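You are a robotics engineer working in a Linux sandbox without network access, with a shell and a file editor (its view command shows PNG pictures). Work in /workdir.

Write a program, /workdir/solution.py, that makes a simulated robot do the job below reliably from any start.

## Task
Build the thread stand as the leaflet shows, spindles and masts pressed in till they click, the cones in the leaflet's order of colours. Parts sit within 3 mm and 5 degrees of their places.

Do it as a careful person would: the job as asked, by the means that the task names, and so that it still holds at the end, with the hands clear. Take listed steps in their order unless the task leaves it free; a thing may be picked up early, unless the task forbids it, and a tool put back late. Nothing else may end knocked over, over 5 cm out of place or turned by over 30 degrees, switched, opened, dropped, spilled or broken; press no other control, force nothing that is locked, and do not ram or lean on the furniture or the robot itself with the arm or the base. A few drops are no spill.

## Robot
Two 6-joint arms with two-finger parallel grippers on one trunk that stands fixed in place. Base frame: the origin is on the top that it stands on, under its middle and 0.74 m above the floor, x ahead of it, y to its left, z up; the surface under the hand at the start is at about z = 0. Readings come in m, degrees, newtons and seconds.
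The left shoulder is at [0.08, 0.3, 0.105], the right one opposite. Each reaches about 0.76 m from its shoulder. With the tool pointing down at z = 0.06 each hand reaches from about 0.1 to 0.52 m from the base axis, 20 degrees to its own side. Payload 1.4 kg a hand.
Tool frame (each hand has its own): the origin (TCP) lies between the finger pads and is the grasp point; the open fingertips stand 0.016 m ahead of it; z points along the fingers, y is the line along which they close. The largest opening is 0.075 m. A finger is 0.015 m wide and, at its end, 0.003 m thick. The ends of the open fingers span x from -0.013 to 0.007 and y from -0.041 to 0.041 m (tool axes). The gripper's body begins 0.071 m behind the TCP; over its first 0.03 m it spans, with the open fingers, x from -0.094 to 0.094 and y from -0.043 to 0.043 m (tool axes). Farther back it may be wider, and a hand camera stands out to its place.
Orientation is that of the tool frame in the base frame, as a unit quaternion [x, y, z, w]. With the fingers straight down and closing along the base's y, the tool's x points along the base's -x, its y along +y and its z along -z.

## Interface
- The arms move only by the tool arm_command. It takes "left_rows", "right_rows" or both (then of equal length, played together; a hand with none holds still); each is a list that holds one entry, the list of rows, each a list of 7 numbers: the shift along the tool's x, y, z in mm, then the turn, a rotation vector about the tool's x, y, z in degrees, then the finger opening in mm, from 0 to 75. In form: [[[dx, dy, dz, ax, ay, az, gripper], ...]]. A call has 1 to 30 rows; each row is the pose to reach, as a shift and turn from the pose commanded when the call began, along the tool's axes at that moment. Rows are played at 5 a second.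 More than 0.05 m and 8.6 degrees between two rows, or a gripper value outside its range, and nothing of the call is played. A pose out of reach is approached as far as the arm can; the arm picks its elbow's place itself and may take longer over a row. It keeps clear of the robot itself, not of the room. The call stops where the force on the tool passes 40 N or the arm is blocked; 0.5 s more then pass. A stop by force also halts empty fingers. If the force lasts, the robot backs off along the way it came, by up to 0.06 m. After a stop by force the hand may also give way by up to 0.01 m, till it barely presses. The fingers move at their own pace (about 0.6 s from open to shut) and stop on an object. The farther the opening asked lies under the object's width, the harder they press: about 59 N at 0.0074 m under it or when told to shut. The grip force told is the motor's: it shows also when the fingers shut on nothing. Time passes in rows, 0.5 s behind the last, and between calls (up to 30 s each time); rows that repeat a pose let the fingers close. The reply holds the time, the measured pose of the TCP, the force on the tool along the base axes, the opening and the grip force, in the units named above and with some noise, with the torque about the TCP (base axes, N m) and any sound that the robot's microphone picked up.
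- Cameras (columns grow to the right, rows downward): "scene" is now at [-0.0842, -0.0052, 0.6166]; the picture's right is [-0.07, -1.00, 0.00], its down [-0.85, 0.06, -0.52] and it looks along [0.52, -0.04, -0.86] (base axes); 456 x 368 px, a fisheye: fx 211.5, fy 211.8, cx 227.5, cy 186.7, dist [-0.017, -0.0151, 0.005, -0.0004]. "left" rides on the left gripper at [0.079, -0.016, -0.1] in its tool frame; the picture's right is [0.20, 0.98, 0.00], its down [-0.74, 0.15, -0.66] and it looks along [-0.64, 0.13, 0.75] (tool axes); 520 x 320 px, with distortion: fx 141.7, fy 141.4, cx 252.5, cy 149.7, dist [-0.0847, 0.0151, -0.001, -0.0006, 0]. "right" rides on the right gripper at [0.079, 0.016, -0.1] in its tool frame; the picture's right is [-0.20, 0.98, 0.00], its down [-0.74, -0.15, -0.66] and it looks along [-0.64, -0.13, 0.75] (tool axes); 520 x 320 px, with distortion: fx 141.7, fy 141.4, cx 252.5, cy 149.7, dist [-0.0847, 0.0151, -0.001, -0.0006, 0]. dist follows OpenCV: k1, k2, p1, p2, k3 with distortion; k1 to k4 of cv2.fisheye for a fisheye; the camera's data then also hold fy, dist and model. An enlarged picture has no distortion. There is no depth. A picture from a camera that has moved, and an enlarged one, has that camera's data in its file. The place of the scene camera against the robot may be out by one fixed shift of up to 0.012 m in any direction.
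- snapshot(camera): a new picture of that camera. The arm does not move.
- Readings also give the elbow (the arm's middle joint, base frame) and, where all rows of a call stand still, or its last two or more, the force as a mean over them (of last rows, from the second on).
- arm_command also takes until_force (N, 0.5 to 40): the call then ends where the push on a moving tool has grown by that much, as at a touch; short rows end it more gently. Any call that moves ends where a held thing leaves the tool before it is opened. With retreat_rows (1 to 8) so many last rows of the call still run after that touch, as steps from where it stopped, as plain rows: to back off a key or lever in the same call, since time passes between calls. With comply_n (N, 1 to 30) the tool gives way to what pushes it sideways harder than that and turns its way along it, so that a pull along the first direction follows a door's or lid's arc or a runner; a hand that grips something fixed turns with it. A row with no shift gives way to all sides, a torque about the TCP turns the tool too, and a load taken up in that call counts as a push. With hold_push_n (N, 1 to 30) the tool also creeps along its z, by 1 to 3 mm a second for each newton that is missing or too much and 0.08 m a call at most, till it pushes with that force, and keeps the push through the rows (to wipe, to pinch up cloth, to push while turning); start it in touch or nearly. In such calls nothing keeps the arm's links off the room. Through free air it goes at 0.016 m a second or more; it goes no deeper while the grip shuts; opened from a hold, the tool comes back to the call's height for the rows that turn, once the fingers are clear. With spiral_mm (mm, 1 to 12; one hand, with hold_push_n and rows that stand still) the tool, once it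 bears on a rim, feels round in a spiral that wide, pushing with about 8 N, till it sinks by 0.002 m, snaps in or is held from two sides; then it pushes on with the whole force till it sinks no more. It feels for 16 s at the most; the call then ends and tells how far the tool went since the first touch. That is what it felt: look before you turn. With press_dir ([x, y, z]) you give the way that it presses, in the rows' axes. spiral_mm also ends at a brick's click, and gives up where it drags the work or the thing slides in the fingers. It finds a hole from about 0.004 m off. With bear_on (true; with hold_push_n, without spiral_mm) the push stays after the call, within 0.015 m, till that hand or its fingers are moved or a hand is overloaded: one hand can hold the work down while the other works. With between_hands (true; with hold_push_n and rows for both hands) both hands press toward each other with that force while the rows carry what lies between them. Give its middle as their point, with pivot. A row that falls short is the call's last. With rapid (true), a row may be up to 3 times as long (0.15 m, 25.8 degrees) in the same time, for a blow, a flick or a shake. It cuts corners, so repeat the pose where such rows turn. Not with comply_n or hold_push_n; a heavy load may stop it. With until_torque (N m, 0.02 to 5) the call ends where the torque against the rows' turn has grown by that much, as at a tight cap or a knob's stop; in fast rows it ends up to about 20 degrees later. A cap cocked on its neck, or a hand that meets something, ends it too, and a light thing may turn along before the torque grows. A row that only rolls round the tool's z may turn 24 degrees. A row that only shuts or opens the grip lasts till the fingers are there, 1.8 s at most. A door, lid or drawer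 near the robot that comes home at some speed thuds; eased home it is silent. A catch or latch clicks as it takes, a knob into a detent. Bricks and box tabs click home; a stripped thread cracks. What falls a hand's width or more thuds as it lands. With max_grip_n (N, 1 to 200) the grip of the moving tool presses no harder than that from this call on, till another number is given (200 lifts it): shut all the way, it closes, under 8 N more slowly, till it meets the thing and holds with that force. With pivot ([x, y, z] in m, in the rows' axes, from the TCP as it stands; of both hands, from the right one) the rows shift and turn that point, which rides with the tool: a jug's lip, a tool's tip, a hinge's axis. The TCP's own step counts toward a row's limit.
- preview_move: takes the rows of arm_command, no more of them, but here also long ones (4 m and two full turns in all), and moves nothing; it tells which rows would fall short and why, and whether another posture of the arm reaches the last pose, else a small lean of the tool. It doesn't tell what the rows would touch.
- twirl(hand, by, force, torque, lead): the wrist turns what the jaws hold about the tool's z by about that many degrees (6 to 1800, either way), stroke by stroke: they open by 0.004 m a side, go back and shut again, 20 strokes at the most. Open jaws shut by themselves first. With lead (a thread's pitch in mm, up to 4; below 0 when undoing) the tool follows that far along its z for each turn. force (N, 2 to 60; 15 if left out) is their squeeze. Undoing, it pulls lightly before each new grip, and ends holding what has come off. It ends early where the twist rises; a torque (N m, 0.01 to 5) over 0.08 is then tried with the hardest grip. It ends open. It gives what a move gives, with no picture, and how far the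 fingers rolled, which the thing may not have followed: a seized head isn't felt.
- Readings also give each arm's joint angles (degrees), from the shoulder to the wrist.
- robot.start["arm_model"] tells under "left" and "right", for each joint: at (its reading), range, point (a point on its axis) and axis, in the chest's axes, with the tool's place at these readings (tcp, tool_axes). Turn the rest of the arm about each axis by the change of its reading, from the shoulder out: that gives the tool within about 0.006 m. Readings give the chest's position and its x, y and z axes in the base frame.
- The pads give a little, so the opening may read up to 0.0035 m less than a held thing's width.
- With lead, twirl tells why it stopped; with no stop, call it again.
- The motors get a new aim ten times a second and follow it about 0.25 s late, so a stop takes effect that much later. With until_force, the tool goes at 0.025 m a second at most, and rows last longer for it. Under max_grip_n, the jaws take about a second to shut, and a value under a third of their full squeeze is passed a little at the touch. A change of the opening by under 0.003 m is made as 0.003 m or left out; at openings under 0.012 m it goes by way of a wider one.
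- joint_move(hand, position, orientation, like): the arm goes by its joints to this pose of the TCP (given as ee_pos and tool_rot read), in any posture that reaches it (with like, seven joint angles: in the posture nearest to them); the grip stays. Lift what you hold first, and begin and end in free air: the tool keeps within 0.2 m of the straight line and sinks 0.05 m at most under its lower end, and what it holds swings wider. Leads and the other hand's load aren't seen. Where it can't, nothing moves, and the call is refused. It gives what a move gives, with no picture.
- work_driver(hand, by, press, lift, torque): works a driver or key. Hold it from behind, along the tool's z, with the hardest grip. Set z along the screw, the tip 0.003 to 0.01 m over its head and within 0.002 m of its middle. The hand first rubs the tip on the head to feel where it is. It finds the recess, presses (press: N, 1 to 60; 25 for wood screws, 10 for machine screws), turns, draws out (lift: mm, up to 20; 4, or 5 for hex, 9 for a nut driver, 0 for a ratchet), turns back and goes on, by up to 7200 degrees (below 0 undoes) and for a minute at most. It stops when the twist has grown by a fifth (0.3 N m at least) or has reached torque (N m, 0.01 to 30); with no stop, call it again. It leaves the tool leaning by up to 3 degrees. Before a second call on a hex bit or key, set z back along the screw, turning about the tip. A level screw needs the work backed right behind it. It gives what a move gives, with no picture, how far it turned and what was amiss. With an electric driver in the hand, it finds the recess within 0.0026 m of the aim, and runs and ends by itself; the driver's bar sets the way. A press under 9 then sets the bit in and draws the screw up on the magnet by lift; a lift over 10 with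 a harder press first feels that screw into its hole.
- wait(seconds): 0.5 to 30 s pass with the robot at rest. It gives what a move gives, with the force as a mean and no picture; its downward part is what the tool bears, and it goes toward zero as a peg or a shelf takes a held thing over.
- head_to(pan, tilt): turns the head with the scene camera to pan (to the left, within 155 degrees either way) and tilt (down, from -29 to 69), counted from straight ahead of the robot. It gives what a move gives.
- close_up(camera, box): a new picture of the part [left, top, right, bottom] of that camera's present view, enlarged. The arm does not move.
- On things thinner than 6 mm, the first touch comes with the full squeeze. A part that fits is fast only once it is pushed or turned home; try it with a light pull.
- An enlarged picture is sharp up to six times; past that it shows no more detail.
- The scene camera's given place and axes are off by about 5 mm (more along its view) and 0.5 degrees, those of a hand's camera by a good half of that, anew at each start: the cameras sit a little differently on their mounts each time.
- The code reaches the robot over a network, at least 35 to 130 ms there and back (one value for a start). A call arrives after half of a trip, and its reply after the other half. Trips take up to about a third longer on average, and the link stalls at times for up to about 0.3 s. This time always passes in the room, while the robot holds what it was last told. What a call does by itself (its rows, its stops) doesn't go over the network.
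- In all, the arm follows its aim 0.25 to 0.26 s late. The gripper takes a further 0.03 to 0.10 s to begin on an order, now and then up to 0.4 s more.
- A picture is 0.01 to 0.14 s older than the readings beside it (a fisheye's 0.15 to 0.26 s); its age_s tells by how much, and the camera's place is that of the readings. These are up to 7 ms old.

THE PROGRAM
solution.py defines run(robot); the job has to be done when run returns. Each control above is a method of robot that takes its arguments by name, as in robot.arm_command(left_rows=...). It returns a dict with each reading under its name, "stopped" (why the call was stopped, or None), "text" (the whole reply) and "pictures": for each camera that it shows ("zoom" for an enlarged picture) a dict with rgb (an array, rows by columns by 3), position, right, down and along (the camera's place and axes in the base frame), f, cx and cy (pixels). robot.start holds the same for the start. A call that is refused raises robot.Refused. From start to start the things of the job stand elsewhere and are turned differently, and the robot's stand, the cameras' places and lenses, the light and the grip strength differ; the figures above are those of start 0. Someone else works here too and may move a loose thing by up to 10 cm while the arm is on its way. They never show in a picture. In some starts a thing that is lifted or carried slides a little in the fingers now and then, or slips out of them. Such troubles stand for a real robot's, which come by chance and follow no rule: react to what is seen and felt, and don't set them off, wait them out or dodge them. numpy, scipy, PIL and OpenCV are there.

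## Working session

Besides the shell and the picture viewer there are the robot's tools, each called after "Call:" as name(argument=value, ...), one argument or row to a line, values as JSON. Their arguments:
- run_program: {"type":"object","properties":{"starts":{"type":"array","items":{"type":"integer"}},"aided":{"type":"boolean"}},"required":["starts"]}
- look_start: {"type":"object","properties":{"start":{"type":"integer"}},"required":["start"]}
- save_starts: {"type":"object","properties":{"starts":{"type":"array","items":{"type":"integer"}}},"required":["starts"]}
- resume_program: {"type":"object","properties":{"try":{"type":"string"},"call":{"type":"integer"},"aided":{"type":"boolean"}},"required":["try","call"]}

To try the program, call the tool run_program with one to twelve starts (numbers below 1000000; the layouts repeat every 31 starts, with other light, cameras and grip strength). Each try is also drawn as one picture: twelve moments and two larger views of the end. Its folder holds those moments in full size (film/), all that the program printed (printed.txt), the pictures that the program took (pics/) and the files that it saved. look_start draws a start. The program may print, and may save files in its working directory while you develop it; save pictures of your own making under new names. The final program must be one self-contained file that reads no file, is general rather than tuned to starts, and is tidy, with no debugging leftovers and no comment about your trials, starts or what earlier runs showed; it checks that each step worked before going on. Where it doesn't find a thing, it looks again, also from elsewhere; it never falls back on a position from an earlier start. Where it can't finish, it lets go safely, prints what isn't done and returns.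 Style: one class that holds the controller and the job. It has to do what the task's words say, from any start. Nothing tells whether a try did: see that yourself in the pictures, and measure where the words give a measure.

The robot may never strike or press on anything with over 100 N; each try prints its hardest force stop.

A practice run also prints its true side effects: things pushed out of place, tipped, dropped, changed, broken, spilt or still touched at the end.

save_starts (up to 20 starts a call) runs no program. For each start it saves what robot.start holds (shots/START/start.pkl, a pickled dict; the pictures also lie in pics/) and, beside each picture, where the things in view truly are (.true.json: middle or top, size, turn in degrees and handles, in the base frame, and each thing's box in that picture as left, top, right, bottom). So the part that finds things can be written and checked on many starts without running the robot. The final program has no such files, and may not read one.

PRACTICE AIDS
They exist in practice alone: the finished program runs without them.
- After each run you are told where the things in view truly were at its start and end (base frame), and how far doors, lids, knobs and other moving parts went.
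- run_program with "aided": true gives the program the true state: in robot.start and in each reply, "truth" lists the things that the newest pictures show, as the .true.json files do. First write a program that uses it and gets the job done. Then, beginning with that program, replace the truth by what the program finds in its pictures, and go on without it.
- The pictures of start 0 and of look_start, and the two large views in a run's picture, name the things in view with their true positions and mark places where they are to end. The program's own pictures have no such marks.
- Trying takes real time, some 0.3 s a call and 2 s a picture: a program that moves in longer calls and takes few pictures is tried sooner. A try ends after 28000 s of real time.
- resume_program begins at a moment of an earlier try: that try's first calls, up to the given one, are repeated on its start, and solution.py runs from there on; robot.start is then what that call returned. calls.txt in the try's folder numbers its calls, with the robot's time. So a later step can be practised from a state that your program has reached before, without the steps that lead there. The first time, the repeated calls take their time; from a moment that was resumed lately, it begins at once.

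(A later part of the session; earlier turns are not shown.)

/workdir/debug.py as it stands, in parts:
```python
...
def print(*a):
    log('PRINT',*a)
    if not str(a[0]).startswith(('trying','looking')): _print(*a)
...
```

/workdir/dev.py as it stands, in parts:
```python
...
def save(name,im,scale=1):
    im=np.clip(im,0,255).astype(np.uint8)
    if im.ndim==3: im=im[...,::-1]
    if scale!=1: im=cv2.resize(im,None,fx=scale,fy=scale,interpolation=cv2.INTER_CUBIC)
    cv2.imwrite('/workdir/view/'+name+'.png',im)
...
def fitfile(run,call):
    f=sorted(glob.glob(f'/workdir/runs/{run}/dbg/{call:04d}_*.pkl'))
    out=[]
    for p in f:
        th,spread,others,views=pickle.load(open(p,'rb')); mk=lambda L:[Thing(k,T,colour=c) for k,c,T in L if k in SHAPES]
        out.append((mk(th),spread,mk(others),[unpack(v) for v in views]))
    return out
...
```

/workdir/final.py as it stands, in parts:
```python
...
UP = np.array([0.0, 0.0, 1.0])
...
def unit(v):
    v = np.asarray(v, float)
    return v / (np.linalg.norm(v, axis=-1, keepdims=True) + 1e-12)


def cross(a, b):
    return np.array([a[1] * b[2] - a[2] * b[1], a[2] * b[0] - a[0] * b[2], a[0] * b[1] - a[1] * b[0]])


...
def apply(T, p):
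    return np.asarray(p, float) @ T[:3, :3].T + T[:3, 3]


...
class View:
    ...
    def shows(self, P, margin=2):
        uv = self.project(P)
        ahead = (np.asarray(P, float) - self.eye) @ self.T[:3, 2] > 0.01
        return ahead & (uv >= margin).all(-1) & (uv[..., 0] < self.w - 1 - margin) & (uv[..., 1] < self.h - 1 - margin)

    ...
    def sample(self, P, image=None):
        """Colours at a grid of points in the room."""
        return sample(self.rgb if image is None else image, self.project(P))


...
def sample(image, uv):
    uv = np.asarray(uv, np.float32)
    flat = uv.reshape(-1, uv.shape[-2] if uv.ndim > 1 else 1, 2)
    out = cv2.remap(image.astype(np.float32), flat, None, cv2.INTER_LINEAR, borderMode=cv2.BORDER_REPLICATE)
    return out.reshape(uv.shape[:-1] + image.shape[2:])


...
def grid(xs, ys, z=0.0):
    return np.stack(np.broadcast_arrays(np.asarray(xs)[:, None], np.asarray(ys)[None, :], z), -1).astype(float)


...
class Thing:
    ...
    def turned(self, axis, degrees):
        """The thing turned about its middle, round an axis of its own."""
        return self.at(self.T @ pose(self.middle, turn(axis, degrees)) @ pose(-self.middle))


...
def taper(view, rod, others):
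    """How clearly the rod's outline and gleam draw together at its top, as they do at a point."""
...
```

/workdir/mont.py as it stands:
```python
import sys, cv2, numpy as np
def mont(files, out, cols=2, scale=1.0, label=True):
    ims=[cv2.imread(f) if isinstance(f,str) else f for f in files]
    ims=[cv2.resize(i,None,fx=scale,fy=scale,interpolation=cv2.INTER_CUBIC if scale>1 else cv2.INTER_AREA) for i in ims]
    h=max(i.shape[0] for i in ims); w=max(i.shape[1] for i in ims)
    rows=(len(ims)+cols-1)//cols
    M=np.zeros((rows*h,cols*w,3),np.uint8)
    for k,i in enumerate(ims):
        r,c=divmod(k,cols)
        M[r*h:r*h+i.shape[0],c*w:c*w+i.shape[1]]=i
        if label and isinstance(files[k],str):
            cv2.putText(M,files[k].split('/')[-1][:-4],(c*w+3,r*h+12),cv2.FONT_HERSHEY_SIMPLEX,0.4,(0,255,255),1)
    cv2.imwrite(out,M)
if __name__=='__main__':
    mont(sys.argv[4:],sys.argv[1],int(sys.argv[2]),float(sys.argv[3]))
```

```bash
cd /workdir && cat src/55_find.py src/60_plan.py
```

```text
# ---------------------------------------------------------------- finding things

# The workplace, in the frame of the base as it is found: the mat, the leaflet behind it, and the room that
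# the neighbours' work takes beside it.
MAT = Block((-0.17, 0.385), (-0.35, 0.365), (-BASE_Z, MAT_Z - BASE_Z))
OWN_AREA = Block((-0.34, 0.385), (-0.385, 0.57), (-BASE_Z, -BASE_Z))
TILES = grid([-0.22, -0.03, 0.16], [-0.28, -0.09, 0.1, 0.29, 0.47], -0.018).reshape(-1, 3)
LEAFLET = Block((-0.003, 0), (-0.216, 0.216), (0, 0.305))
LEAFLET_PLACE = pose([0.173, 0, MAT_Z - BASE_Z], turn([0, 1, 0], 33))
NEIGHBOURS = [(pose([0.06, -0.396, -BASE_Z], turn([0, 1, 0], 33)), Block((0, 0.1), (-0.5, 0), (0, 0.31))),
              (np.eye(4), Block((-0.22, 0.3), (-0.9, -0.4), (-BASE_Z, 0.04))),
              (np.eye(4), Block((-0.4, 0), (0.61, 1.1), (-BASE_Z, 0.1))),
              (np.eye(4), Block((0, 0.4), (0.61, 1.1), (-BASE_Z, 0.26)))]
BAR_REST = [Block((-0.146, -0.098), (y - 0.008, y + 0.008), (MAT_Z - BASE_Z, -0.012)) for y in (-0.1, 0.1)] + [
    Block((-0.129, -0.115), (-0.1, 0.1), (MAT_Z - BASE_Z, -0.02))]
BASE_HOLES = [Block((-0.005, 0.005), (y - 0.005, y + 0.005), (0, 0)) for _, y, _ in (*SPINDLE_HOLES, *MAST_HOLES)]
BASE_RIM = [Block(x, y, (-0.006, 0)) for x, y in [
    *(((x - 0.002, x + 0.002), (-BASE_HALF, BASE_HALF)) for x in (-0.066, BASE_BACK)),
    *(((-0.066, BASE_BACK), (y - 0.002, y + 0.002)) for y in (-BASE_HALF, BASE_HALF))]]
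BAR_ON_REST = pose([-0.122, 0, -0.012])
RACK_SOCKETS = [(kind, np.array([0.042 * k, 0, 0.014])) for k, kind in zip(range(-3, 4), ['spindle'] * 5 + ['mast'] * 2)]
LEAFLET_CONES = np.array([[[0, y - 0.0142 * k, z - 0.0021 * k] for k in range(5)]
                          for y, z in ((-0.125, 0.212), (-0.0225, 0.074))])
RODS = ('spindle', 'mast')
LEAST_MATCH = {'spindle': 0.48, 'mast': 0.48, 'holder': 0.33, 'cone': 0.33, 'bar': 0.4, 'rack': 0.45}
LEAST_STEEL = 0.25
LYING = {'cone': 94.6, 'holder': 105.0, 'spindle': 90.0, 'mast': 90.0}


def base_guesses(view):
    """Poses at which a pale face of the base's size may lie, the likeliest first."""
    step, xs, ys = 0.004, np.arange(0.0, 0.8, 0.004), np.arange(-0.7, 0.7, 0.004)
    light = np.log(view.sample(grid(xs, ys, BASE_Z))[..., 2] + 20)
    near = grid(*[np.arange(-0.22, 0.221, step)] * 2, BASE_Z - 0.01)
    guesses = []
    for yaw in range(-40, 41, 8):
        gaps = SHAPES['base'][0].distance(apply(inverse(pose([0, 0, BASE_Z], turn(UP, yaw))), near))
        inside, around = gaps < -0.002, (gaps > 0.004) & (gaps < 0.03)
        score = cv2.filter2D(light, -1, np.float32(inside / inside.sum() - around / around.sum()))
        for i, j in np.argwhere((score == ndimage.maximum_filter(score, 25)) & (score > 0.05)):
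            guesses.append((score[i, j], pose([xs[i], ys[j], BASE_Z], turn(UP, yaw))))
    chosen = []
    for _, T in sorted(guesses, key=lambda g: -g[0]):
        if all(gap(T, other)[0] > 0.04 for other in chosen):
            chosen.append(T)
    return chosen[:4]


def level_frame(T):
    """The nearest pose at which the base lies flat on the mat."""
    return pose([*T[:2, 3], BASE_Z], turn(UP, heading(T[:3, 0])))


def white_of(view, frame):
    """The colour in which this camera shows the base's top."""
    P = apply(frame, grid(np.linspace(-0.058, 0.04, 15), np.linspace(-0.16, 0.16, 33)))
    rgb = view.sample(P)[view.shows(P)]
    light = rgb[:, 2]
    low, high = np.percentile(light, [60, 90])
    return np.median(rgb[(light >= low) & (light <= high)], axis=0)


def patches(view, colour, size, area, known):
    """Points in the room at which patches of a colour show, the strongest first."""
    ground = view.at_height(np.stack(np.meshgrid(np.arange(view.w), np.arange(view.h)), -1), 0.02)
    ahead = (ground - view.eye) @ view.T[:3, 2] > 0
    own = likeness(view, colour) * (ahead & (area.distance(ground) < 0.025))
    own = own * (1 - silhouette(view, view.cover + known, 2))
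    pixels = size / view.pixel_size(ground[view.h // 2, view.w // 2])
    strength = cv2.GaussianBlur(own.astype(np.float32), (0, 0), float(np.clip(pixels, 1, 20)))
    peaks = np.argwhere((strength == ndimage.maximum_filter(strength, int(np.clip(3 * pixels, 3, 60)))) & (strength > 0.15))
    return [ground[i, j] for i, j in sorted(peaks, key=lambda p: -strength[p[0], p[1]])]


def resting_turns(kind, yaw):
    if kind in LYING:
        return [np.eye(3)] + [turn(UP, yaw + k) @ turn([0, 1, 0], LYING[kind]) for k in range(0, 360, 45)]
    if kind == 'bar':
        return [turn(UP, yaw + 90) @ turn([0, 1, 0], roll) for roll in (0, 90)]
    return [turn(UP, wrap(yaw, 180))]


def resting_spread(thing, shift):
    """How a thing at rest may lie otherwise than thought."""
    if thing.kind == 'bar':
        along = thing.T[:3, 1]
        return motions([shift, 2 * shift, 0.006], [4, 3, 2], np.array([unit(cross(along, UP)), along, UP]).T)
    if thing.kind == 'rack':
        return motions([2.5 * shift, shift, 0], [0, 0, 2], thing.T[:3, :3])
    if thing.lean > 45:
        return motions([shift, shift, 0.002], [1.5, 1.5, 1500 * shift])
    if thing.colour == 'steel':
        return motions([0.001, 0.001, 0.0004], [3, 3, 0], about=thing.T[:3, 3], centre=thing.centre)
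    return motions([shift, shift, 0.0015], [4, 4, 0] if thing.kind == 'holder' else [1, 1, 0])


def seated(found, part):
    """Whether what was found is this part in its place."""
    return (found.match > LEAST_MATCH[part.kind] and np.linalg.norm(found.centre - part.centre) < 0.004
            and angle_between(found.T[:3, 2], part.T[:3, 2]) < 5)


def coverage(view, thing, others):
    """The share of the thing's visible outline area that has its colour, and that area in pixels."""
    body = silhouette(view, [Thing(thing.kind, thing.T, painted(thing))]) > hidden(view, thing, others)
    return (likeness(view, thing.colour)[body].mean() if body.any() else 0.0), body.sum()


def eyelet_share(view, bar):
    """How well the white eyelets, which are alike on both faces, show where this pose of the bar has them."""
    facing = unit(view.eye - bar.centre) @ bar.T[:3, 2]
    if abs(facing) < 0.15:
        return 0.4
    rings = np.vstack([Round.ring(bar.height * (facing > 0), 0.004, 12) + hole for hole in SPINDLE_HOLES])
    return 1 - view.sample(apply(bar.T, rings)[None], likeness(view, 'navy')).mean()


def identify(part, view, point, others, floor):
    """The part at rest where it best explains the patch of its colour near `point`; None if it doesn't."""
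    alike = [o for o in others if o.colour == part.colour or o.kind == 'base' and part.colour in ('white', 'navy')]
    own = (likeness(view, part.colour) > 0.5) & (silhouette(view, view.cover + alike, 2) == 0)
    own = cv2.morphologyEx(own.astype(np.uint8), cv2.MORPH_OPEN, disc(0.0015 / view.pixel_size(point)))
    ground = view.at_height(np.argwhere(own)[:, ::-1], point[2])
    for reach in (1.2, 1.2, 1.1, 1.1, 1.1, 1.1):
        near = ground[np.linalg.norm(ground - point, axis=1) < reach * part.radius]
        if len(near) < 20:
            return None
        point = near.mean(0)
    yaw = heading(np.linalg.eigh(np.cov(near[:, :2].T))[1][:, -1])
    best = (0, None)
    for R in resting_turns(part.kind, yaw):
        height = floor(point) - ((part.corners - part.middle) @ R.T)[:, 2].min() + (0.006 if part.kind == 'bar' else 0)
        centre = view.at_height(view.project(point), height)
        guess = part.at(pose(centre - R @ part.middle, R))
        found = fit(guess, [view], resting_spread(guess, 0.009), others, 2)
        share, area = coverage(view, found, others)
        score = found.match * (share - 0.4) * area ** 0.5 * (1.15 if found.lean < 45 else 1)
        if part.kind == 'bar':
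            score *= 0.3 + eyelet_share(view, found)
        if score > best[0] and share > 0.6 and found.match > 0.38 and found.seen > 0.15:
            best = (score, found)
    return best[1]


def steel_image(view, known):
    """For each pixel: how light it is, how warm its colour is, and whether nothing known covers it."""
    n = np.log((view.rgb + np.float32(3)) / (np.float32(view.white) + 3))
    return np.dstack([n.mean(-1), n[..., 0] - n[..., 2], 1 - silhouette(view, view.cover + known, 2)])


def steeliness(middle, sides, shown):
    """Lying steel is cooler in colour than the wood or the paint on both its sides. All three are samples of
    `steel_image`; what cannot be seen counts a little."""
    light, warmth, free = np.moveaxis(middle, -1, 0)
    cooler = np.maximum(np.minimum(*sides)[..., 1] - warmth - 0.01, 0)
    steel = cooler / (cooler + 0.04) * above(-abs(warmth + 0.08), -0.13, 0.04) * above(light, -0.95, 0.15)
    return 0.08 + (steel - 0.08) * free * shown


def steel_streaks(view, place, rod, known):
    """The rod laid along each of the clearest streaks of steel, on the level of `place`."""
    image, span, half = steel_image(view, known), np.arange(-0.17, 0.17, 0.001), round(1000 * rod.corners[:, 0].max())
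    streaks, chosen = [], []
    for yaw in range(0, 180, 3):
        P = apply(pose(place, turn(UP, yaw)), grid(span[::3], span))
        strips = cv2.blur(view.sample(P, image), (half | 1, 3))
        steel = steeliness(strips, [np.roll(strips, k, axis=1) for k in (half + 3, -half - 3)], view.shows(P))
        score = ndimage.uniform_filter1d(steel, round(rod.height / 0.003), axis=0, mode='constant')
        for at in np.argwhere((score == ndimage.maximum_filter(score, (40, 25))) & (score > 0.22)):
            streaks.append((score[tuple(at)], P[tuple(at)], yaw))
    for _, centre, yaw in sorted(streaks, key=lambda streak: -streak[0]):
        if len(chosen) < 3 and all(np.linalg.norm(centre - other.centre) > 0.3 * rod.height for other in chosen):
            chosen.append(rod.at(pose(centre, turn(UP, yaw) @ turn([0, 1, 0], 90)) @ pose(-rod.middle)))
    return chosen


def edge_pairs(view, P, rod, mask):
    """How well both edges of a rod like this one show beside these points; what is masked counts a little."""
    radius, side = rod.corners[:, 0].max(), unit(np.cross(rod.T[:3, 2], P - view.eye))
    image = np.log(cv2.GaussianBlur(view.rgb.astype(np.float32), (0, 0), 1.0) + 20)
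    inner, outer = ([view.sample(P + s * (radius + d), image) for s in (side, -side)] for d in (-0.0008, 0.0008))
    edges = np.linalg.norm(np.subtract(inner, outer), axis=-1)
    masked = np.max([view.sample(P + s * radius, mask) for s in (side, -side)], axis=0)
    return 0.15 + (np.prod(edges / (edges + 0.08), axis=0) - 0.15) * view.shows(P) * (1 - masked)


def fit_ends(rod, views, spread, others, base):
    """As `fit`, for a rod that may be far off along its axis: its edges have to show over its length, and not
    beyond. A hole of the base beyond its end would look like more of it."""
    found, body = fit(rod, views, spread, others), max(rod.solids, key=lambda solid: solid.z1 - solid.z0)
    P, shown = apply(found.T, np.outer(np.arange(body.z0 - 0.045, body.z1 + 0.0455, 0.001), UP))[None], 0
    for view in views:
        mask = hidden(view, found, others) | silhouette(view, [Thing('holes', base, BASE_HOLES)])
        shown = shown + edge_pairs(view, P + found.drift * view.doubts.any(), found, mask)[0] - 0.15
    shifts = 0.001 * np.arange(-45, 46)
    scores = np.convolve(np.minimum(shown, 0.4 * shown), np.ones(len(shown) - 90), 'valid') - 20 * abs(shifts)
    if abs(shifts[np.argmax(scores)]) < 0.004:
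        return found
    slid = fit(found.at(found.T @ pose(shifts[np.argmax(scores)] * UP)), views, spread, others)
    return slid if slid.match > found.match - 0.04 * (found.lean > 45) else found


def upright_streaks(view, place, rod, known, floor):
    """The rod stood where two upright edges, as far apart as it is wide, show best round `place`."""
    span = np.arange(-0.11, 0.11, 0.0008)
    feet = apply(pose(place * [1, 1, 0], turn(UP, heading(place - view.eye))), grid(span[::4], span))
    feet[..., 2] = floor(feet)
    P = feet[..., None, :] + np.outer(np.r_[np.linspace(0.1, 0.87, 14) * rod.height, -0.012, rod.height + 0.01], UP)
    both = edge_pairs(view, P, rod, silhouette(view, view.cover + known, 2))
    score = both[..., :-2].mean(-1) - 0.2 * both[..., -2:].mean(-1)
    peaks = np.argwhere((score == ndimage.maximum_filter(score, (15, 15))) & (score > 0.25))
    return [rod.at(pose(feet[i, j])) for i, j in sorted(peaks, key=lambda at: -score[tuple(at)])[:3]]


def rested(rod, views, supports, known):
    """The lying rod where it shows as steel in all the views and both its halves rest on something. The guess may
    be far out along the last view's line of sight."""
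    radius, random = rod.corners[:, 0].max(), np.random.default_rng(0)
    images = [cv2.GaussianBlur(steel_image(v, known), (0, 0), 0.4 * radius / v.pixel_size(rod.centre)) for v in views]
    supports = [t for t in supports if t.distance(rod.centre) < rod.radius + 0.1]
    along = np.r_[np.linspace(-1, 1, 24) * (rod.height / 2 - 0.002), np.outer([-1, 1], rod.height / 2 + np.r_[0.003, 0.007]).ravel()]
    pool = apply(rod.T, np.outer([0, rod.height], UP))[None]
    sight = unit(pool[0] - views[-1].eye)
    for size in 0.72 ** np.r_[0, 0:12]:
        steps = 0.035 * sight * random.normal(size=(1200, 2, 1)) + 0.004 * random.normal(size=(1200, 2, 3)) * random.random((1200, 1, 1))
        pool = np.vstack([pool, pool[random.integers(len(pool), size=1200)] + size * steps])
        centres, axes = pool.mean(1, keepdims=True), unit(np.diff(pool, axis=1))
        P, steel = centres + along[:, None] * axes, []
        for view, image in zip(views, images):
            side = (radius + 0.003) * unit(np.cross(axes, view.eye - centres))
            steel.append(steeliness(view.sample(P, image), [view.sample(P + s, image) for s in (side, -side)], view.shows(P)))
        steel, P = np.array(steel), P[:, :24]
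        below, inside = (np.min([t.distance(Q) for t in supports], axis=0) for Q in (P - radius * UP, P))
        unrest = abs(below.reshape(-1, 2, 12).min(2)).sum(1) + np.maximum(radius - inside.min(1), 0)
        order = np.argsort(unrest / (0.03 + 0.2 * size) - steel[..., :24].mean((0, 2)) + 0.15 * steel[..., 24:].mean((0, 2)))
        pool = (centres + rod.height * np.array([[-0.5], [0.5]]) * axes)[order[:30]]
    now = rod.at(pose(pool[0, 0], swing(rod.T[:3, 2], pool[0, 1] - pool[0, 0]) @ rod.T[:3, :3]))
    now.match = (steel[:, order[0], :24].mean(1) - 0.4 * steel[:, order[0], 24:].mean(1)).min()
    return now


def taper(view, rod, others):
    """How clearly the rod's outline and gleam draw together at its top, as they do at a point."""
    ahead, side = rod.T[:3, 2], unit(cross(rod.T[:3, 2], view.eye - rod.centre))
    P = rod.centre + grid(rod.height / 2 + np.arange(-0.013, 0.006, 0.0002), np.arange(-0.007, 0.007, 0.0002))[..., :2] @ [ahead, side]
    dt, ds = np.gradient(cv2.GaussianBlur(np.log(view.sample(P) + 20), (0, 0), 1.5), axis=(0, 1))
    tt, ts, ss = (ndimage.gaussian_filter((a * b).sum(-1), 1.5) for a, b in ((dt, dt), (dt, ds), (ds, ds)))
    slant = np.degrees(np.arctan2(2 * ts, ss - tt)) / 2
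    windings = view.sample(P, silhouette(view, [t for t in others if t.kind == 'cone'], 2))
    strength = np.hypot(2 * ts, ss - tt) * view.shows(P) * (1 - windings)
    one, other = (ndimage.uniform_filter(strength / (strength + 0.003) * np.exp(-((slant - a) / 8) ** 2), (20, 9)) for a in (19, -19))
    return np.sqrt(abs(one[10:-10, 30:-10] * other[10:-10, 10:-30]).max())


def colour_order(view, leaflet):
    """The cones' colours from left to right in the leaflet's fourth step and in its finished stand, or None."""
    shifts = np.array([[0, y, z] for y, z in product(np.arange(-0.008, 0.0081, 0.001), repeat=2)])
    patch = np.array([[0, y, z] for y, z in product((-0.002, 0, 0.002), (-0.004, -0.002, 0, 0.002, 0.004))])
    P = apply(leaflet, LEAFLET_CONES[:, None, :, None] + shifts[:, None, None] + patch)
    votes = np.stack([view.sample(P, likeness(view, colour)).mean(-1) for colour in THREADS], -1)
    votes[..., THREADS.index('white')] *= 0.5
    orders = np.array(list(permutations(range(5))))
    scores = votes[:, :, np.arange(5), orders].sum(-1).max(1).sum(0)
    second, best = np.argsort(scores)[-2:]
    return [THREADS[k] for k in orders[best]] if scores[best] > max(4.0, scores[second] + 0.4) else None


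# ---------------------------------------------------------------- planning

GRIP_HEIGHTS = {'spindle': (0.066, 0.082, 0.05), 'mast': (0.115, 0.135, 0.08), 'holder': (0.024, 0.032, 0.04),
                'cone': (0.06, 0.07, 0.05, 0.036, 0.022)}
FRICTION = np.array([0.2, 0.5, 0.5, 0.35, 0.4, 0.4])
JERK = np.array([0.12, 0.25, 0.35, 0.12, 0.08, 0.08])
SHOULDER = np.eye(6)[1]
WEIGHT = {'spindle': 0.2, 'mast': 1.0, 'holder': 0.15, 'cone': 0.85, 'bar': 1.1}
STIFFNESS = np.array([80.0, 80.0, 80.0, 10.0, 10.0, 10.0])
ALLOWANCE = {'ground': 0.008, 'robot': -0.019}
NEVER = 60.0


@lru_cache(maxsize=None)
def hand_points(hand, millimetres):
    solids = hand_solids(hand, millimetres / 1000)
    return np.vstack([s.surface(0.007 if k in (0, 3) else 0.014) for k, s in enumerate(solids)])


def clearances(P, obstacles, enough=0.03):
    """For each set of points in P, its least distance from the obstacles."""
    x, y, z = across = np.ascontiguousarray(P.reshape(-1, 3).T)
    gaps, lowest, highest = np.full(len(x), enough), across.min(1), across.max(1)
    boxes = np.array([thing.box for thing in obstacles]) + [[-enough], [enough]]
    for k in np.flatnonzero(((boxes[:, 0] < highest) & (boxes[:, 1] > lowest)).all(1)):
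        (x0, y0, z0), (x1, y1, z1) = boxes[k]
        near = np.flatnonzero((x > x0) & (x < x1) & (y > y0) & (y < y1) & (z > z0) & (z < z1))
        if len(near):
            distances = obstacles[k].distance(across[:, near].T)
            if obstacles[k].kind == 'ground':
                distances = np.minimum(distances, 3 * distances)
            gaps[near] = np.minimum(gaps[near], distances + ALLOWANCE.get(obstacles[k].kind, 0))
    return gaps.reshape(P.shape[:2]).min(1)


def room_along(hand, joints, points, obstacles):
    """The room that the arm and the points on its tool have at each of these postures."""
    T, bends, axes = arm_chain(hand, joints)
    P = points @ T[:, :3, :3].transpose(0, 2, 1) + T[:, None, :3, 3]
    wrist = bends[:, 4:5] + axes[:, 4:5] * [[0], [0.065]]
    bones = np.concatenate([np.linspace(bends[:, 2], bends[:, 3], 6, axis=1), wrist], axis=1)
    upper, Q = (bends[:, 2] - bends[:, 1]) / UPPER_ARM, P - bends[:, None, 1]
    along = (Q @ upper[..., None])[..., 0]
    aside = np.sqrt(np.maximum(np.einsum('ijk,ijk->ij', Q, Q) - along ** 2, 0))
    own = corner_distance(aside - 0.068, abs(along - UPPER_ARM / 2) - UPPER_ARM / 2 - 0.034).min(1) - 0.006
    return np.min([clearances(P, obstacles, 0.04), clearances(bones, obstacles, 0.09) - 0.045, own], axis=0)


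class Grip:
    """A way to hold a part: the tool's pose in the part's frame, the width between the pads, and its cost."""

    def __init__(self, T, width, cost=0.0):
        self.T, self.width, self.cost = T, width, cost
        self.camera_below = T[2, 0] < 0.05

    def eased(self):
        """A holder rights itself, so a hand that leans far may let it go on the edge of its flange."""
        toward = unit(self.T[:3, 2] * [1, 1, 0])
        tip = np.clip(angle_between(self.T[:3, 2], -UP) - 35, 0, 30)
        return Grip(pose(0.02 * toward, turn(cross(UP, toward), tip)) @ pose(-0.02 * toward) @ self.T, self.width)


def grip_depths(kind, lean):
    """How far ahead of the TCP the part's axis may pass. A tapered part bears on the fingers' ends, and a lying
    rod is pinched by their very corners."""
    if kind == 'holder':
        return [0.01]
    if kind == 'cone':
        return [0, 0.007] if abs(lean) > 45 else [0.007]
    if abs(lean) > 45:
        ahead = np.sign(lean) * tool_axes(0, lean)[0]
        return [0.016 + (max(-0.010 * ahead[0], 0.005 * ahead[0]) - 0.0028) / ahead[2]]
    return [0, 0.01] if abs(lean) > 25 else [0]


@lru_cache(maxsize=None)
def grips(kind):
    part, found = Thing(kind, np.eye(4)), []
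    if kind == 'bar':
        for roll, width in ((0, 0.022), (90, 0.012), (270, 0.012)):
            for lean, depth, along in product(range(-40, 41, 5), (0.005, 0.010), 0.029 * np.arange(-3, 4)):
                T = pose(part.middle + [0, along, 0], turn([0, 1, 0], roll) @ tool_axes(90, lean)) @ pose([0, 0, -depth])
                found.append(Grip(T, width, (lean / 30) ** 2 + 50 * depth + 35 * abs(along) + (3 if roll else 0)))
    else:
        leans = [*range(-130, -60, 10), *range(-60, 70, 5), *range(70, 141, 10)]
        for (rank, height), lean in product(enumerate(GRIP_HEIGHTS[kind]), leans):
            depths = grip_depths(kind, lean) if rank < 2 or abs(lean) > 45 else []
            for depth in depths:
                T = pose([0, 0, height], tool_axes(0, lean)) @ pose([0 if kind in RODS else 0.002, 0, -depth])
                solid = next(s for s in part.solids if s.z1 > height - 0.006)
                width = 2 * np.interp(height - 0.006, [solid.z0, solid.z1], [solid.r0, solid.r1])
                awkward = min(((abs(lean) - 10) / 20) ** 2, 1 + abs(lean) / 50)
                found.append(Grip(T, width, awkward + 0.5 * rank + 60 * (depth - depths[0]) + (lean < 0)))
    body = np.vstack([s.surface(0.01) for hand in SIDE for s in hand_solids(hand, 0)[6:]])
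    return sorted((g for g in found if part.distance(apply(g.T, body)).min() > 0.008), key=lambda g: g.cost)


def pushing(hand, q, point, force):
    """The joint command under which the soft arm, standing at q, pushes `point` of its tool down."""
    T, points, axes = arm_chain(hand, q)
    lever = (T[..., :3, :3] @ point + T[..., :3, 3])[..., None, :] - points
    return q - np.degrees((axes[..., 0] * lever[..., 1] - axes[..., 1] * lever[..., 0]) * force / STIFFNESS)


def bearing(arm, q):
    """The joint command under which the arm stays at q with what it holds."""
    return pushing(arm.hand, q, arm.held.centre, -WEIGHT[arm.held.kind]) if arm.held else q


def posture_costs(arm, T, push=None):
    """How awkward the arm is at each of these tool poses; `push` is a point of the tool that has to press."""
    q = joints_for(arm.hand, T) - np.degrees(arm.x[:6])
    margin = joint_margin(q)
    if push is not None:
        margin = np.minimum(margin, joint_margin(pushing(arm.hand, q, push, 25)))
    costs = np.maximum(0, (9 - margin) / 4) ** 2 + (q[..., 4] / 50) ** 2 + (q[..., 5] / 70) ** 2
    return np.where(margin < 2.5, NEVER, costs)


# A pose T of the tool at its work, with the straight way `free` by which the open hand comes or leaves, the
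# straight way `carry` by which it brings or lifts the part, and the slot that it serves.
Way = namedtuple('Way', 'cost T free carry opening slot')
Plan = namedtuple('Plan', 'cost arm part grip take put targets')


def sight_costs(arm, T, foot, eye, screens):
    """Aiming needs the part's foot in plain view of both cameras, and them to look across each other."""
    P, place, lens = hand_points(arm.hand, 20) - foot, apply(T[0], foot), (T @ arm.mount)[:, :3, 3]
    aside = np.sqrt(((P * P).sum(1) - (unit(eye - place) @ T[:, :3, :3] @ P.T) ** 2).min(1))
    across = abs(wrap(heading(place - eye) - heading(place - lens), 180))
    past = clearances(np.linspace(place, lens, 16, axis=1), screens) if screens else 1
    _, down, ahead = apply(inverse(arm.mount), foot)
    faults = np.broadcast_arrays((0.025 - aside) / 0.02, (65 - across) / 40, 1.2 - past / 0.01, 8 * (abs(down) / ahead - 0.9))
    return [3, 1.5, 4, 14] @ np.clip(faults, 0, 1)


def crowding_cost(room):
    return max(0, (0.013 - room) / 0.004) ** 2 + max(0, -room / 0.001)


def best_way(arm, part, grip, carry, obstacles, bound=NEVER, eye=None, press=False):
    """The cheapest way to have the part, where it is, in this grip. `eye` is to see the part's foot."""
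    foot, lying = inverse(grip.T)[:3, 3], part.kind != 'bar' and part.lean > 45
    spins = np.arange(0, 360, 180 if part.kind == 'bar' else 10)
    if lying:
        spins = heading(-part.T[2, :3]) - heading(grip.T[:3, 2]) + np.array([0, -8, 8])
    T = part.T @ pose(np.zeros(3), about(2, np.radians(spins))) @ grip.T
    costs = np.where(T[:, 2, 2] < 0.2, posture_costs(arm, T, foot if press else None), NEVER)
    T, costs = T[costs < bound], costs[costs < bound]
    if len(T) == 0:
        return None
    frees = np.array([-0.075 * T[:, :3, 2], np.tile(0.07 * UP, (len(T), 1))])
    costs = np.maximum(costs, posture_costs(arm, shifted(T, carry)))
    costs = np.maximum(costs, posture_costs(arm, shifted(T, frees))) + [[0], [0.2]] + lying * (T[:, 2, 1] / 0.2) ** 2
    costs[1, abs(T[:, 2, 1]) > 0.3] = NEVER
    for S in arm.shunned:
        costs += 3 * ((np.linalg.norm(T[:, :3, 3] - S[:3, 3], axis=1) < 0.025) & ((T * S)[:, :3, :3].sum((1, 2)) > 2.93))
    if eye is not None and part.kind != 'bar':
        costs += sight_costs(arm, shifted(T, 0.7 * carry), foot, eye, [t for t in obstacles if press and t.kind == 'cone'])

    @lru_cache(maxsize=None)
    def room(k, opening, way=None):
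        steps = [0 * carry] if way is None else [*np.outer((0.15, 0.3, 0.5, 0.75, 1), frees[way, k]),
                                                 *np.outer((0.3, 0.65, 1), carry)]
        joints = joints_for(arm.hand, shifted(T[k], np.array(steps)))
        return room_along(arm.hand, joints, hand_points(arm.hand, round(opening * 1000)), obstacles).min()

    best = None
    for way, k in zip(*np.unravel_index(np.argsort(costs, axis=None), costs.shape)):
        for extra, spare in ((0, 0.024), (0.4, 0.015), (1.5, 0.009)):
            cost, opening = costs[way, k] + extra, min(grip.width + spare, 0.075)
            if cost >= bound or room(k, opening) < -0.015:
                break
            if cost + crowding_cost(room(k, opening)) < bound:
                cost += crowding_cost(min(room(k, opening), room(k, opening, way)))
                if cost < bound:
                    best, bound = Way(cost, T[k], frees[way, k], carry, opening, None), cost
    return best


def raised(hand, T, height):
    """Joints for the tool this much higher, leaning outward as far as it must to reach."""
    outward = unit(cross(T[:3, 3] - arm_foot(hand), UP))
    leans = Rot.from_rotvec(np.outer(np.radians(np.arange(0, 61, 5)), outward)).as_matrix()
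    q = joints_for(hand, pose(T[:3, 3] + height * UP, leans @ T[:3, :3]))
    return np.clip(q[np.argmax(np.minimum(joint_margin(q), 6))], JOINT_LOW + 2, JOINT_HIGH - 2)


def through(hand, postures):
    """Postures in short steps from the first through the others."""
    path = [postures[0]]
    for a, b in zip(postures, postures[1:]):
        distance, angle = gap(tool_pose(hand, a), tool_pose(hand, b))
        count = int(max(distance / 0.025, angle / 6, abs(b - a).max() / 5)) + 1
        path += list(np.linspace(a, b, count + 1)[1:])


def route(hand, start, goal, points, obstacles):
    """Postures from one tool pose to another that keep clear of the obstacles, or as clear as can be."""
    a, b = (joints_for(hand, T) for T in (start, goal))
    heights = (0, 0.03, 0.07, 0.12, 0.18)
    vias = [[raised(hand, T, h) for T, h in ((start, i), (goal, j)) if h]
            for i, j in sorted(product(heights, heights), key=sum)]

    def detours():
        """Ways by a further posture, the lowest first: what slips from high up is hard to find again."""
        random, found = np.random.default_rng(0), []
        for ends in 5 * vias:
            middle = (a + b) / 2 + random.normal(size=6) * [25, 12, 12, 12, 18, 25]
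            found.append(ends[:1] + [raised(hand, tool_pose(hand, middle), random.uniform(0, 0.12))] + ends[1:])
        yield from sorted(found, key=lambda via: tool_pose(hand, np.array(via))[:, 2, 3].max())

    best = (np.inf, None)
    for via in chain(vias, detours()):
        path = through(hand, [a, *via, b])
        room, gone = room_along(hand, path, points, obstacles), np.arange(len(path))
        wanted = np.minimum(0.028, np.minimum(room[0] + 0.004 * gone, room[-1] + 0.004 * gone[::-1]))
        lack = (wanted - room).max()
        if lack < best[0]:
            best = (lack, path)
        if lack < 0.003:
            break
    return best[1]
```

```bash
cd /workdir && cat src/40_shapes.py | sed -n 60,141p; ls runs/021_start124/dbg | grep -E '^09(1|2|3)'; cat dev.py | head -60
```

```text
class Thing:
    """Convex solids at a pose. A part's frame has its origin in the middle of its foot, and z up."""

    def __init__(self, kind, T, solids=None, colour=None):
        self.kind, self.T = kind, T
        self.match, self.seen, self.drift, self.view = 0.0, 0.0, np.zeros(3), None
        self.solids = SHAPES[kind] if solids is None else solids
        self.colour = colour or COLOUR_OF.get(kind)
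        self.corners = np.vstack([s.corners for s in self.solids])
        self.middle = (self.corners.min(0) + self.corners.max(0)) / 2
        self.centre = apply(T, self.middle)
        self.radius = np.linalg.norm(self.corners - self.middle, axis=1).max()
        self.height = self.corners[:, 2].max()
        self.outline = apply(T, self.corners)
        self.box = np.array([self.outline.min(0), self.outline.max(0)])

    def at(self, T):
        return Thing(self.kind, T, self.solids, self.colour)

    @property
    def lean(self):
        return angle_between(self.T[:3, 2], UP)

    def distance(self, P):
        p = (P - self.T[:3, 3]) @ self.T[:3, :3]
        return np.min([s.distance(p) for s in self.solids], axis=0)

    def surface(self, step):
        return np.vstack([s.surface(step) for s in self.solids])

    def points(self, step=0.02):
        """Points all over it, in the room."""
        return apply(self.T, self.surface(step))

    def turned(self, axis, degrees):
        """The thing turned about its middle, round an axis of its own."""
        return self.at(self.T @ pose(self.middle, turn(axis, degrees)) @ pose(-self.middle))


SHAPES = {
    'spindle': lathe((0, 2.1), (1.5, 3), (96, 3), (101, 1.2)),
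    'mast': lathe((0, 2), (3, 4), (16, 4), (16, 5.5), (150, 5.5), (150, 2.7), (164, 2.7), (168, 1)),
    'holder': lathe((0, 20.6), (4, 20.6), (4, 14), (50, 8.3)),
    'cone': lathe((0, 16.5), (8, 16), (8, 22), (86, 15.7), (86, 6.5), (95, 5.7)),
    'bar': [Block((-0.011, 0.011), (-0.168, 0.168), (0, 0.012))],
    'base': [Block((-0.066, BASE_BACK), (-BASE_HALF, BASE_HALF), (MAT_Z - BASE_Z, 0))],
    'rack': [Block((-0.149, 0.149), (-0.03, 0.03), (0, 0.03))],
}
COLOUR_OF = {'spindle': 'steel', 'mast': 'steel', 'holder': 'black', 'bar': 'navy', 'rack': 'wood'}


def hand_solids(hand, width):
    """The gripper in its tool frame: two fingers of three pieces each, then the body and the camera."""
    solids = []
    for s in (1, -1):
        def section(back, thickness):
            return (-back, 0.005), tuple(sorted([s * width / 2, s * (width / 2 + thickness)]))
        solids += [Block(*section(0.049, 0.010), (-0.02, 0.016), section(0.010, 0.003)),
                   Block(*section(0.090, 0.028), (-0.05, -0.02), section(0.049, 0.010)),
                   Block(*section(0.090, 0.028), (-0.071, -0.05))]
    lens = -0.017 * SIDE[hand]
    return solids + [Block((-0.094, 0.008), (-0.048, 0.048), (-0.092, -0.071)),
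                     Block((-0.076, -0.012), (-0.032, 0.032), (-0.19, -0.092)),
                     Block((-0.015, 0.075), (-0.007 + min(lens, 0), 0.007 + max(lens, 0)), (-0.125, -0.102)),
                     Block((0.069, 0.103), (lens - 0.015, lens + 0.015), (-0.122, -0.088))]


def link(a, b, radius):
    """A rod from point a to point b."""
    length = np.linalg.norm(b - a)
    return Thing('robot', pose(a, swing(UP, b - a)), [Round(-radius / 2, radius, length + radius / 2, radius)])


def arm_links(hand, q):
    points = arm_chain(hand, q)[1]
    foot = Thing('robot', pose(points[0] * [1, 1, 0]), [Block((-0.045, 0.045), (-0.11, 0.11), (0, 0.018)),
                                                        Round(0, 0.065, 0.13, 0.065)])
    elbow = points[2] + 0.03 * unit(points[2] - points[1])
    return [foot, link(points[1], elbow, 0.068), link(points[2], points[3], 0.06), link(points[3], points[4], 0.045)]


HEAD_POST = [Thing('robot', np.eye(4), [Round(0, 0.058, 0.05, 0.05)]), link(np.zeros(3), np.array([-0.09, 0, 0.4]), 0.028)]
0910_115_mast.jpg
0910_115_mast.pkl
0917_116_mast.jpg
0917_116_mast.pkl
0917_117_mast.jpg
0917_117_mast.pkl
0927_118_mast.jpg
0927_118_mast.pkl
0936_119_mast.jpg
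0936_119_mast.pkl
0939_120_mast.jpg
0939_120_mast.pkl
import glob,json,pickle,sys,os
for f in sorted(glob.glob('/workdir/src/[1-6]*.py')): exec(compile(open(f).read(),f,'exec'))
from mont import mont
np.set_printoptions(precision=4,suppress=True,linewidth=200)
def load(p):
    p=p[:-4] if p.endswith('.png') else p
    d=json.load(open(p+'.json')); d['rgb']=cv2.imread(p+'.png')[...,::-1].copy()
    return View(d)
def save(name,im,scale=1):
    im=np.clip(im,0,255).astype(np.uint8)
    if im.ndim==3: im=im[...,::-1]
    if scale!=1: im=cv2.resize(im,None,fx=scale,fy=scale,interpolation=cv2.INTER_CUBIC)
    cv2.imwrite('/workdir/view/'+name+'.png',im)
def last(k=1): return sorted(glob.glob('/workdir/runs/*'))[-k]
def survey_log(s,run='008'):
    d=pickle.load(open(f'/workdir/runs/{run}_start{s}/log.pkl','rb'))
    t=[t for t in d['truth'] if t['name']=='stand base'][0]
    base=pose([*t['centre'][:2],0.03],turn(UP,t['yaw']+90))@pose([0.0095,0,0])
    g=sight_base(View(d['base']),base,0.04)
    return d,base,g.view.T
def draw(view,thing,im,k=1,col=(255,0,255)):
    for s in thing.solids:
        uv=(view.project(apply(thing.T,s.corners))+0.5)*k-0.5
        cv2.polylines(im,[np.round(cv2.convexHull(uv.astype(np.float32))*16).astype(np.int32)],True,col,1,cv2.LINE_AA,4)
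def crop(view,things,k=4,pad=10,size=None,lines=True):
    im=cv2.resize(view.rgb,None,fx=k,fy=k,interpolation=cv2.INTER_CUBIC)
    if lines:
        for t in things: draw(view,t,im,k)
    uv=view.project(things[0].outline); lo=np.maximum((uv.min(0)-pad)*k,0).astype(int); hi=((uv.max(0)+pad)*k).astype(int)
    return im[lo[1]:hi[1],lo[0]:hi[0],::-1].copy()
def picname(run,call):
    """file of the picture that call number `call` of the run took"""
    names=[l.split()[-1] for l in open(f'/workdir/runs/{run}/calls.txt') if l[:1].isdigit()]
    k=sum(n in('close_up','snapshot') for n in names[:call])
    return sorted(glob.glob(f'/workdir/runs/{run}/pics/*.png'),key=lambda f:int(f.split('/')[-1].split('_')[0]))[3:][k-1]
def pics(run,calls,cols=2,scale=1.0): mont([picname(run,c) for c in calls],'/workdir/view/m.png',cols,scale)
def unpack(p):
    d,jpg,T,white,cover=p; d=dict(d); d['rgb']=cv2.imdecode(jpg,1); v=View(d,T,white)
    class S:
        def __init__(s,c): s.corners=c
    v.cover=[Thing('robot',T,[S(c) for c in cs]) for T,cs in cover]; return v
def fitfile(run,call):
    f=sorted(glob.glob(f'/workdir/runs/{run}/dbg/{call:04d}_*.pkl'))
    out=[]
    for p in f:
        th,spread,others,views=pickle.load(open(p,'rb')); mk=lambda L:[Thing(k,T,colour=c) for k,c,T in L if k in SHAPES]
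        out.append((mk(th),spread,mk(others),[unpack(v) for v in views]))
    return out
def regcases(run,which='False'):
    L=open(f'/workdir/runs/{run}/log.txt').read().split('\n'); base=None
    for l in L:
        w=l.replace('[',' ').replace(']',' ').split()
        if len(w)>1 and w[1]=='base': base=pose(np.array(w[2:5],float)/1000,turn(UP,float(w[5])))
        if len(w)>2 and w[1]=='track' and w[2]!='FAILED': base=nudged(base,np.array([float(w[2]),float(w[3]),0,0,0,float(w[4])])/1000)
        if len(w)>2 and w[1]=='reg' and w[2]==which:
            n=int(w[0]); F=fitfile(run,n+2)
            if F and len(F[0][3])==2:
                v=F[0][3][0]; p=load(picname(run,n))
                if np.allclose(p.data['position'],v.data['position'],atol=3e-4): yield n,View(p.data,v.T,v.white),base,F[0][0][0]
```

```bash
cd /workdir && cat src/50_fit.py
```

```text
# ---------------------------------------------------------------- fitting solids to pictures

THREADS = ('red', 'yellow', 'blue', 'white', 'green')


def above(x, limit, width):
    return np.clip(0.5 + (x - limit) / (2 * width), 0, 1)


def likeness(view, colour):
    """For each pixel, how well it agrees with a colour (0 to 1)."""
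    if colour not in view.maps:
        n = np.log((cv2.GaussianBlur(view.rgb.astype(np.float32), (0, 0), 1.0) + 3) / (np.float32(view.white) + 3))
        a, b, light = n[..., 0] - n[..., 1], n[..., 2] - n[..., 1], n.max(-1)
        tests = {'red': [(a + b, 0.25, 0.1), (a, 0.3, 0.08)],
                 'yellow': [(-a - b, 0.22, 0.08), (a, 0.04, 0.05), (-b, 0.38, 0.08)],
                 'green': [(-a, -0.02, 0.05), (-b, 0.2, 0.08)],
                 'blue': [(a + b, 0.27, 0.06), (b, 0.3, 0.08)],
                 'navy': [(-a - b, -0.33, 0.05), (b - a, 0.22, 0.08)],
                 'white': [(a - b, -0.2, 0.05), (b - a, -0.15, 0.05), (-abs(a + b), -0.15, 0.05), (light, -1.0, 0.1)],
                 'black': [(a - b, -0.22, 0.06), (b - a, -0.17, 0.06), (-abs(a + b), -0.2, 0.06), (-light, 0.85, 0.2)],
                 'wood': [(a, 0.195, 0.025), (-b, 0.2, 0.04), (b, -0.55, 0.05)]}
        view.maps[colour] = np.min([above(*test) for test in tests[colour]], axis=0).astype(np.float32)
    return view.maps[colour]


def before_lens(corners, near=0.02):
    """Points that span what lies before the camera of a convex solid, given in the camera's frame."""
    ahead, behind = corners[corners[:, 2] > near, None], corners[corners[:, 2] <= near]
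    cuts = ahead + (behind - ahead) * (ahead[..., 2:] - near) / (ahead - behind)[..., 2:]
    return np.vstack([ahead[:, 0], cuts.reshape(-1, 3)])


def silhouette(view, things, grow=0.0):
    mask = np.zeros((view.h, view.w), np.uint8)
    for thing in things:
        for solid in thing.solids:
            p = before_lens(apply(inverse(view.T) @ thing.T, solid.corners))
            if len(p):
                uv = p[:, :2] / p[:, 2:] * view.f + view.c
                cv2.fillConvexPoly(mask, cv2.convexHull(np.round(uv * 4).astype(np.int32)), 1, shift=2)
    return cv2.dilate(mask, disc(grow)) if grow else mask


def hidden(view, thing, others):
    """The pixels where the robot or other things may stand before this one."""
    toward = (view.eye - thing.centre) * [1, 1, 0]
    before = [o for o in others if o.kind in SHAPES and o.kind not in ('base', 'rack')
              and (o.centre - thing.centre) @ toward > 0.005 * np.linalg.norm(toward)]
    return silhouette(view, view.cover + before, 0.0012 / max(view.pixel_size(thing.centre), 1e-4))


def painted(thing):
    """The solids that have the thing's colour: a cone's card tube has not."""
    return thing.solids[1:2] if thing.kind == 'cone' else thing.solids


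def contour(view, thing, count):
    """Points on the thing's outline in the picture: places in the room, pixels, outward normals."""
    starts, ends, normals = [], [], []
    for solid in painted(thing):
        P = apply(thing.T, solid.corners)
        uv = view.project(P)
        ring = cv2.convexHull(uv.astype(np.float32), returnPoints=False).ravel()
        side = uv[np.roll(ring, -1)] - uv[ring]
        starts.append(P[ring])
        ends.append(P[np.roll(ring, -1)])
        normals.append(np.c_[side[:, 1], -side[:, 0]])
    starts, ends, normals = np.vstack(starts), np.vstack(ends), np.vstack(normals)
    lengths = np.linalg.norm(normals, axis=1) + 1e-9
    share = np.r_[0, np.cumsum(lengths)]
    at = np.interp((np.arange(count) + 0.5) / count * share[-1], share, np.arange(len(share)))
    k = np.minimum(at.astype(int), len(lengths) - 1)
    P, normals = starts[k] + (at - k)[:, None] * (ends[k] - starts[k]), normals[k] / lengths[k, None]
    uv = view.project(P)
    outer = sample(silhouette(view, [thing]), (uv + 2.2 * normals)[None])[0] < 0.3
    return P[outer], uv[outer], normals[outer]


def evidence(view, thing, uv, normals, step, half, mask):
    """For each outline point and each step along its normal, how much it looks like the thing's edge."""
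    offsets = np.arange(-half - 5, half + 6) * step
    along = np.array([-2, -1, 0, 1, 2])[:, None, None, None] * np.c_[-normals[:, 1], normals[:, 0]][:, None]
    width = max(1.0, 0.0007 / view.pixel_size(thing.centre))
    at = uv[:, None] + offsets[:, None] * normals[:, None] + along * width
    image = cv2.GaussianBlur(view.rgb.astype(np.float32), (0, 0), max(0.6, 0.6 * step))
    rgb = sample(image, at).mean(0)
    change = np.linalg.norm(np.gradient(rgb, axis=1), axis=-1) / min(step, 1.0)
    level = ndimage.uniform_filter1d(rgb.mean(-1), 7, axis=1) + 25
    table = change / (ndimage.maximum_filter1d(change, 7, axis=1) + 0.035 * level)
    if thing.colour != 'steel':
        own = ndimage.uniform_filter1d(sample(likeness(view, thing.colour), at).mean(0), 5, axis=1)
        inside, outside = np.roll(own, 3, axis=1), np.roll(own, -3, axis=1)
        table = 0.55 * table * inside * (1 - 0.6 * outside) + 0.55 * (inside - outside)
    blind = (sample(mask, at[2]) > 0.2) | (at[2] < 1).any(-1) | (at[2] > [view.w - 2, view.h - 2]).any(-1)
    blind = ndimage.maximum_filter1d(blind, 3, axis=1)
    return table[:, 5:-5], ~blind[:, 5:-5]


def motions(shift, turns, axes=np.eye(3), about=None, centre=None):
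    """Rows of small motions: shifts (m) along and turns (degrees) round the axes, for `fit`."""
    rows = np.zeros((6, 6))
    rows[:3, :3], rows[3:, 3:] = (axes * shift).T, (axes * np.radians(turns)).T
    if about is not None:
        rows[3:, :3] = np.cross(rows[3:, 3:], centre - about)
    return rows[abs(rows).sum(1) > 0]


def fit(thing, views, spread, others=(), levels=3):
    """The thing where its outline lies best in the views. `spread` holds the motions of its middle that are
    likely, one deviation each. The result's `match` tells how well it fits, `seen` how much of it shows, and
    `drift` how far off it appears in the view that has `doubts`."""
    random = np.random.default_rng(0)
    masks = [hidden(view, thing, others) for view in views]
    middle = thing.T @ pose(thing.middle)
    spreads = [np.vstack([spread, np.c_[view.doubts, np.zeros((3, 3))]]) for view in views]
    x, half = np.zeros(len(spread) + 3), 36

    def moved(motion):
        return thing.at(nudged(middle, motion) @ pose(-thing.middle))

    for width in (1.0, 0.3, 0.1)[:levels]:
        tables, slopes, shown, weights = [], [], [], []
        for view, mask, likely in zip(views, masks, spreads):
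            now = moved(x @ likely)
            P, uv, normals = contour(view, now, 150)
            moves = likely[:, None, :3] + np.cross(likely[:, None, 3:], P - now.centre)
            slope = ((view.project(P + 0.05 * moves) - uv) * normals).sum(-1) / 0.05
            step = max(0.5, 3 * width * np.linalg.norm(slope, axis=0).max(initial=0) / half)
            table, visible = evidence(view, now, uv, normals, step, half, mask)
            for other in others:
                if other.kind in ('base', 'rack') and thing.colour == 'steel':
                    visible[other.distance(P) < 0] = False
            if visible[:, half].sum() < 6:
                continue
            sector = (np.arctan2(normals[:, 1], normals[:, 0]) / np.pi * 5 + 5).astype(int)
            weight = np.bincount(sector)[sector] ** -0.4
            tables.append(np.where(visible, table, 0.25 if thing.colour == 'steel' else 0.3))
            slopes.append(slope / step)
            shown.append(visible)
            weights.append(weight / weight.sum())
        if not tables:
            return moved(x[:-3] @ spread)
        table, slope, weight = np.vstack(tables), np.hstack(slopes), np.concatenate(weights)
        table[:, [0, -1]] = 0
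        rows = np.arange(len(table)) * table.shape[1]
        pool = np.zeros((1, len(x)))
        for size in 1.3 * width * 0.62 ** np.arange(10):
            steps = random.normal(size=(900, len(x))) * size * (random.random((900, len(x))) < 0.6) * slope.any(1)
            pool = np.vstack([pool, pool[random.integers(len(pool), size=900)] + steps])
            at = np.clip(pool @ slope + half, 0, 2 * half - 1e-3)
            cell, flat = at.astype(int), table.ravel()
            values = flat[rows + cell] * (cell + 1 - at) + flat[rows + cell + 1] * (at - cell)
            order = np.argsort(((x + pool) ** 2).sum(1) / 2 - 60 * values @ weight)
            pool = pool[order[:24]]
        visible = np.vstack(shown)[np.arange(len(table)), np.round(at[order[0]]).astype(int)] * weight
        x = x + pool[0]
    now = moved(x[:-3] @ spread)
    now.drift = x[-3:] @ sum(view.doubts for view in views)
    now.match, now.seen = values[order[0]] @ visible / (visible.sum() + 0.05), visible.sum() / len(views)
    return now
```

```bash
cd /workdir && cat > t52.py <<'E'
from dev import *
def ends(run,calls,name='m'):
    rows=[]
    for c in calls:
        (g,f),spread,others,views=fitfile(run,c)[0]
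        row=[]
        for v in views:
            for z in (0.008,f.height-0.008):
                side=unit(cross(f.T[:3,2],v.eye-f.centre))
                P=apply(f.T,z*UP)+grid(np.arange(-0.025,0.025,0.00025),np.arange(-0.012,0.012,0.00025))[...,:2]@[f.T[:3,2],side]
                row.append(np.clip(v.sample(P),0,255).transpose(1,0,2)*v.shows(P).T[...,None]); row.append(np.zeros((96,4,3)))
        while len(row)<8: row+= [np.zeros((96,200,3)),np.zeros((96,4,3))]
        rows.append(np.hstack(row)); rows.append(np.zeros((4,rows[-1].shape[1],3)))
        print(c,[round(taper(v,x,others),2) for x in (f,f.turned([1,0,0],180)) for v in views])
    save(name,np.vstack(rows),1.5)
if __name__=='__main__': ends(sys.argv[1],[int(c) for c in sys.argv[2:]])
E
OMP_NUM_THREADS=1 python3 t52.py 021_start124 910 917 927 936 939 943
```

```text
910 [np.float32(0.15), np.float32(0.17), np.float32(0.0), np.float32(0.16)]
917 [np.float32(0.14), np.float32(0.19), np.float32(0.12), np.float32(0.1)]
927 [np.float32(0.23), np.float32(0.06), np.float32(0.16), np.float32(0.05)]
936 [np.float32(0.3), np.float32(0.06), np.float32(0.3), np.float32(0.49)]
939 [np.float32(0.25), np.float32(0.05), np.float32(0.25), np.float32(0.4)]
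943 [np.float32(0.23), np.float32(0.1), np.float32(0.22), np.float32(0.29)]
```

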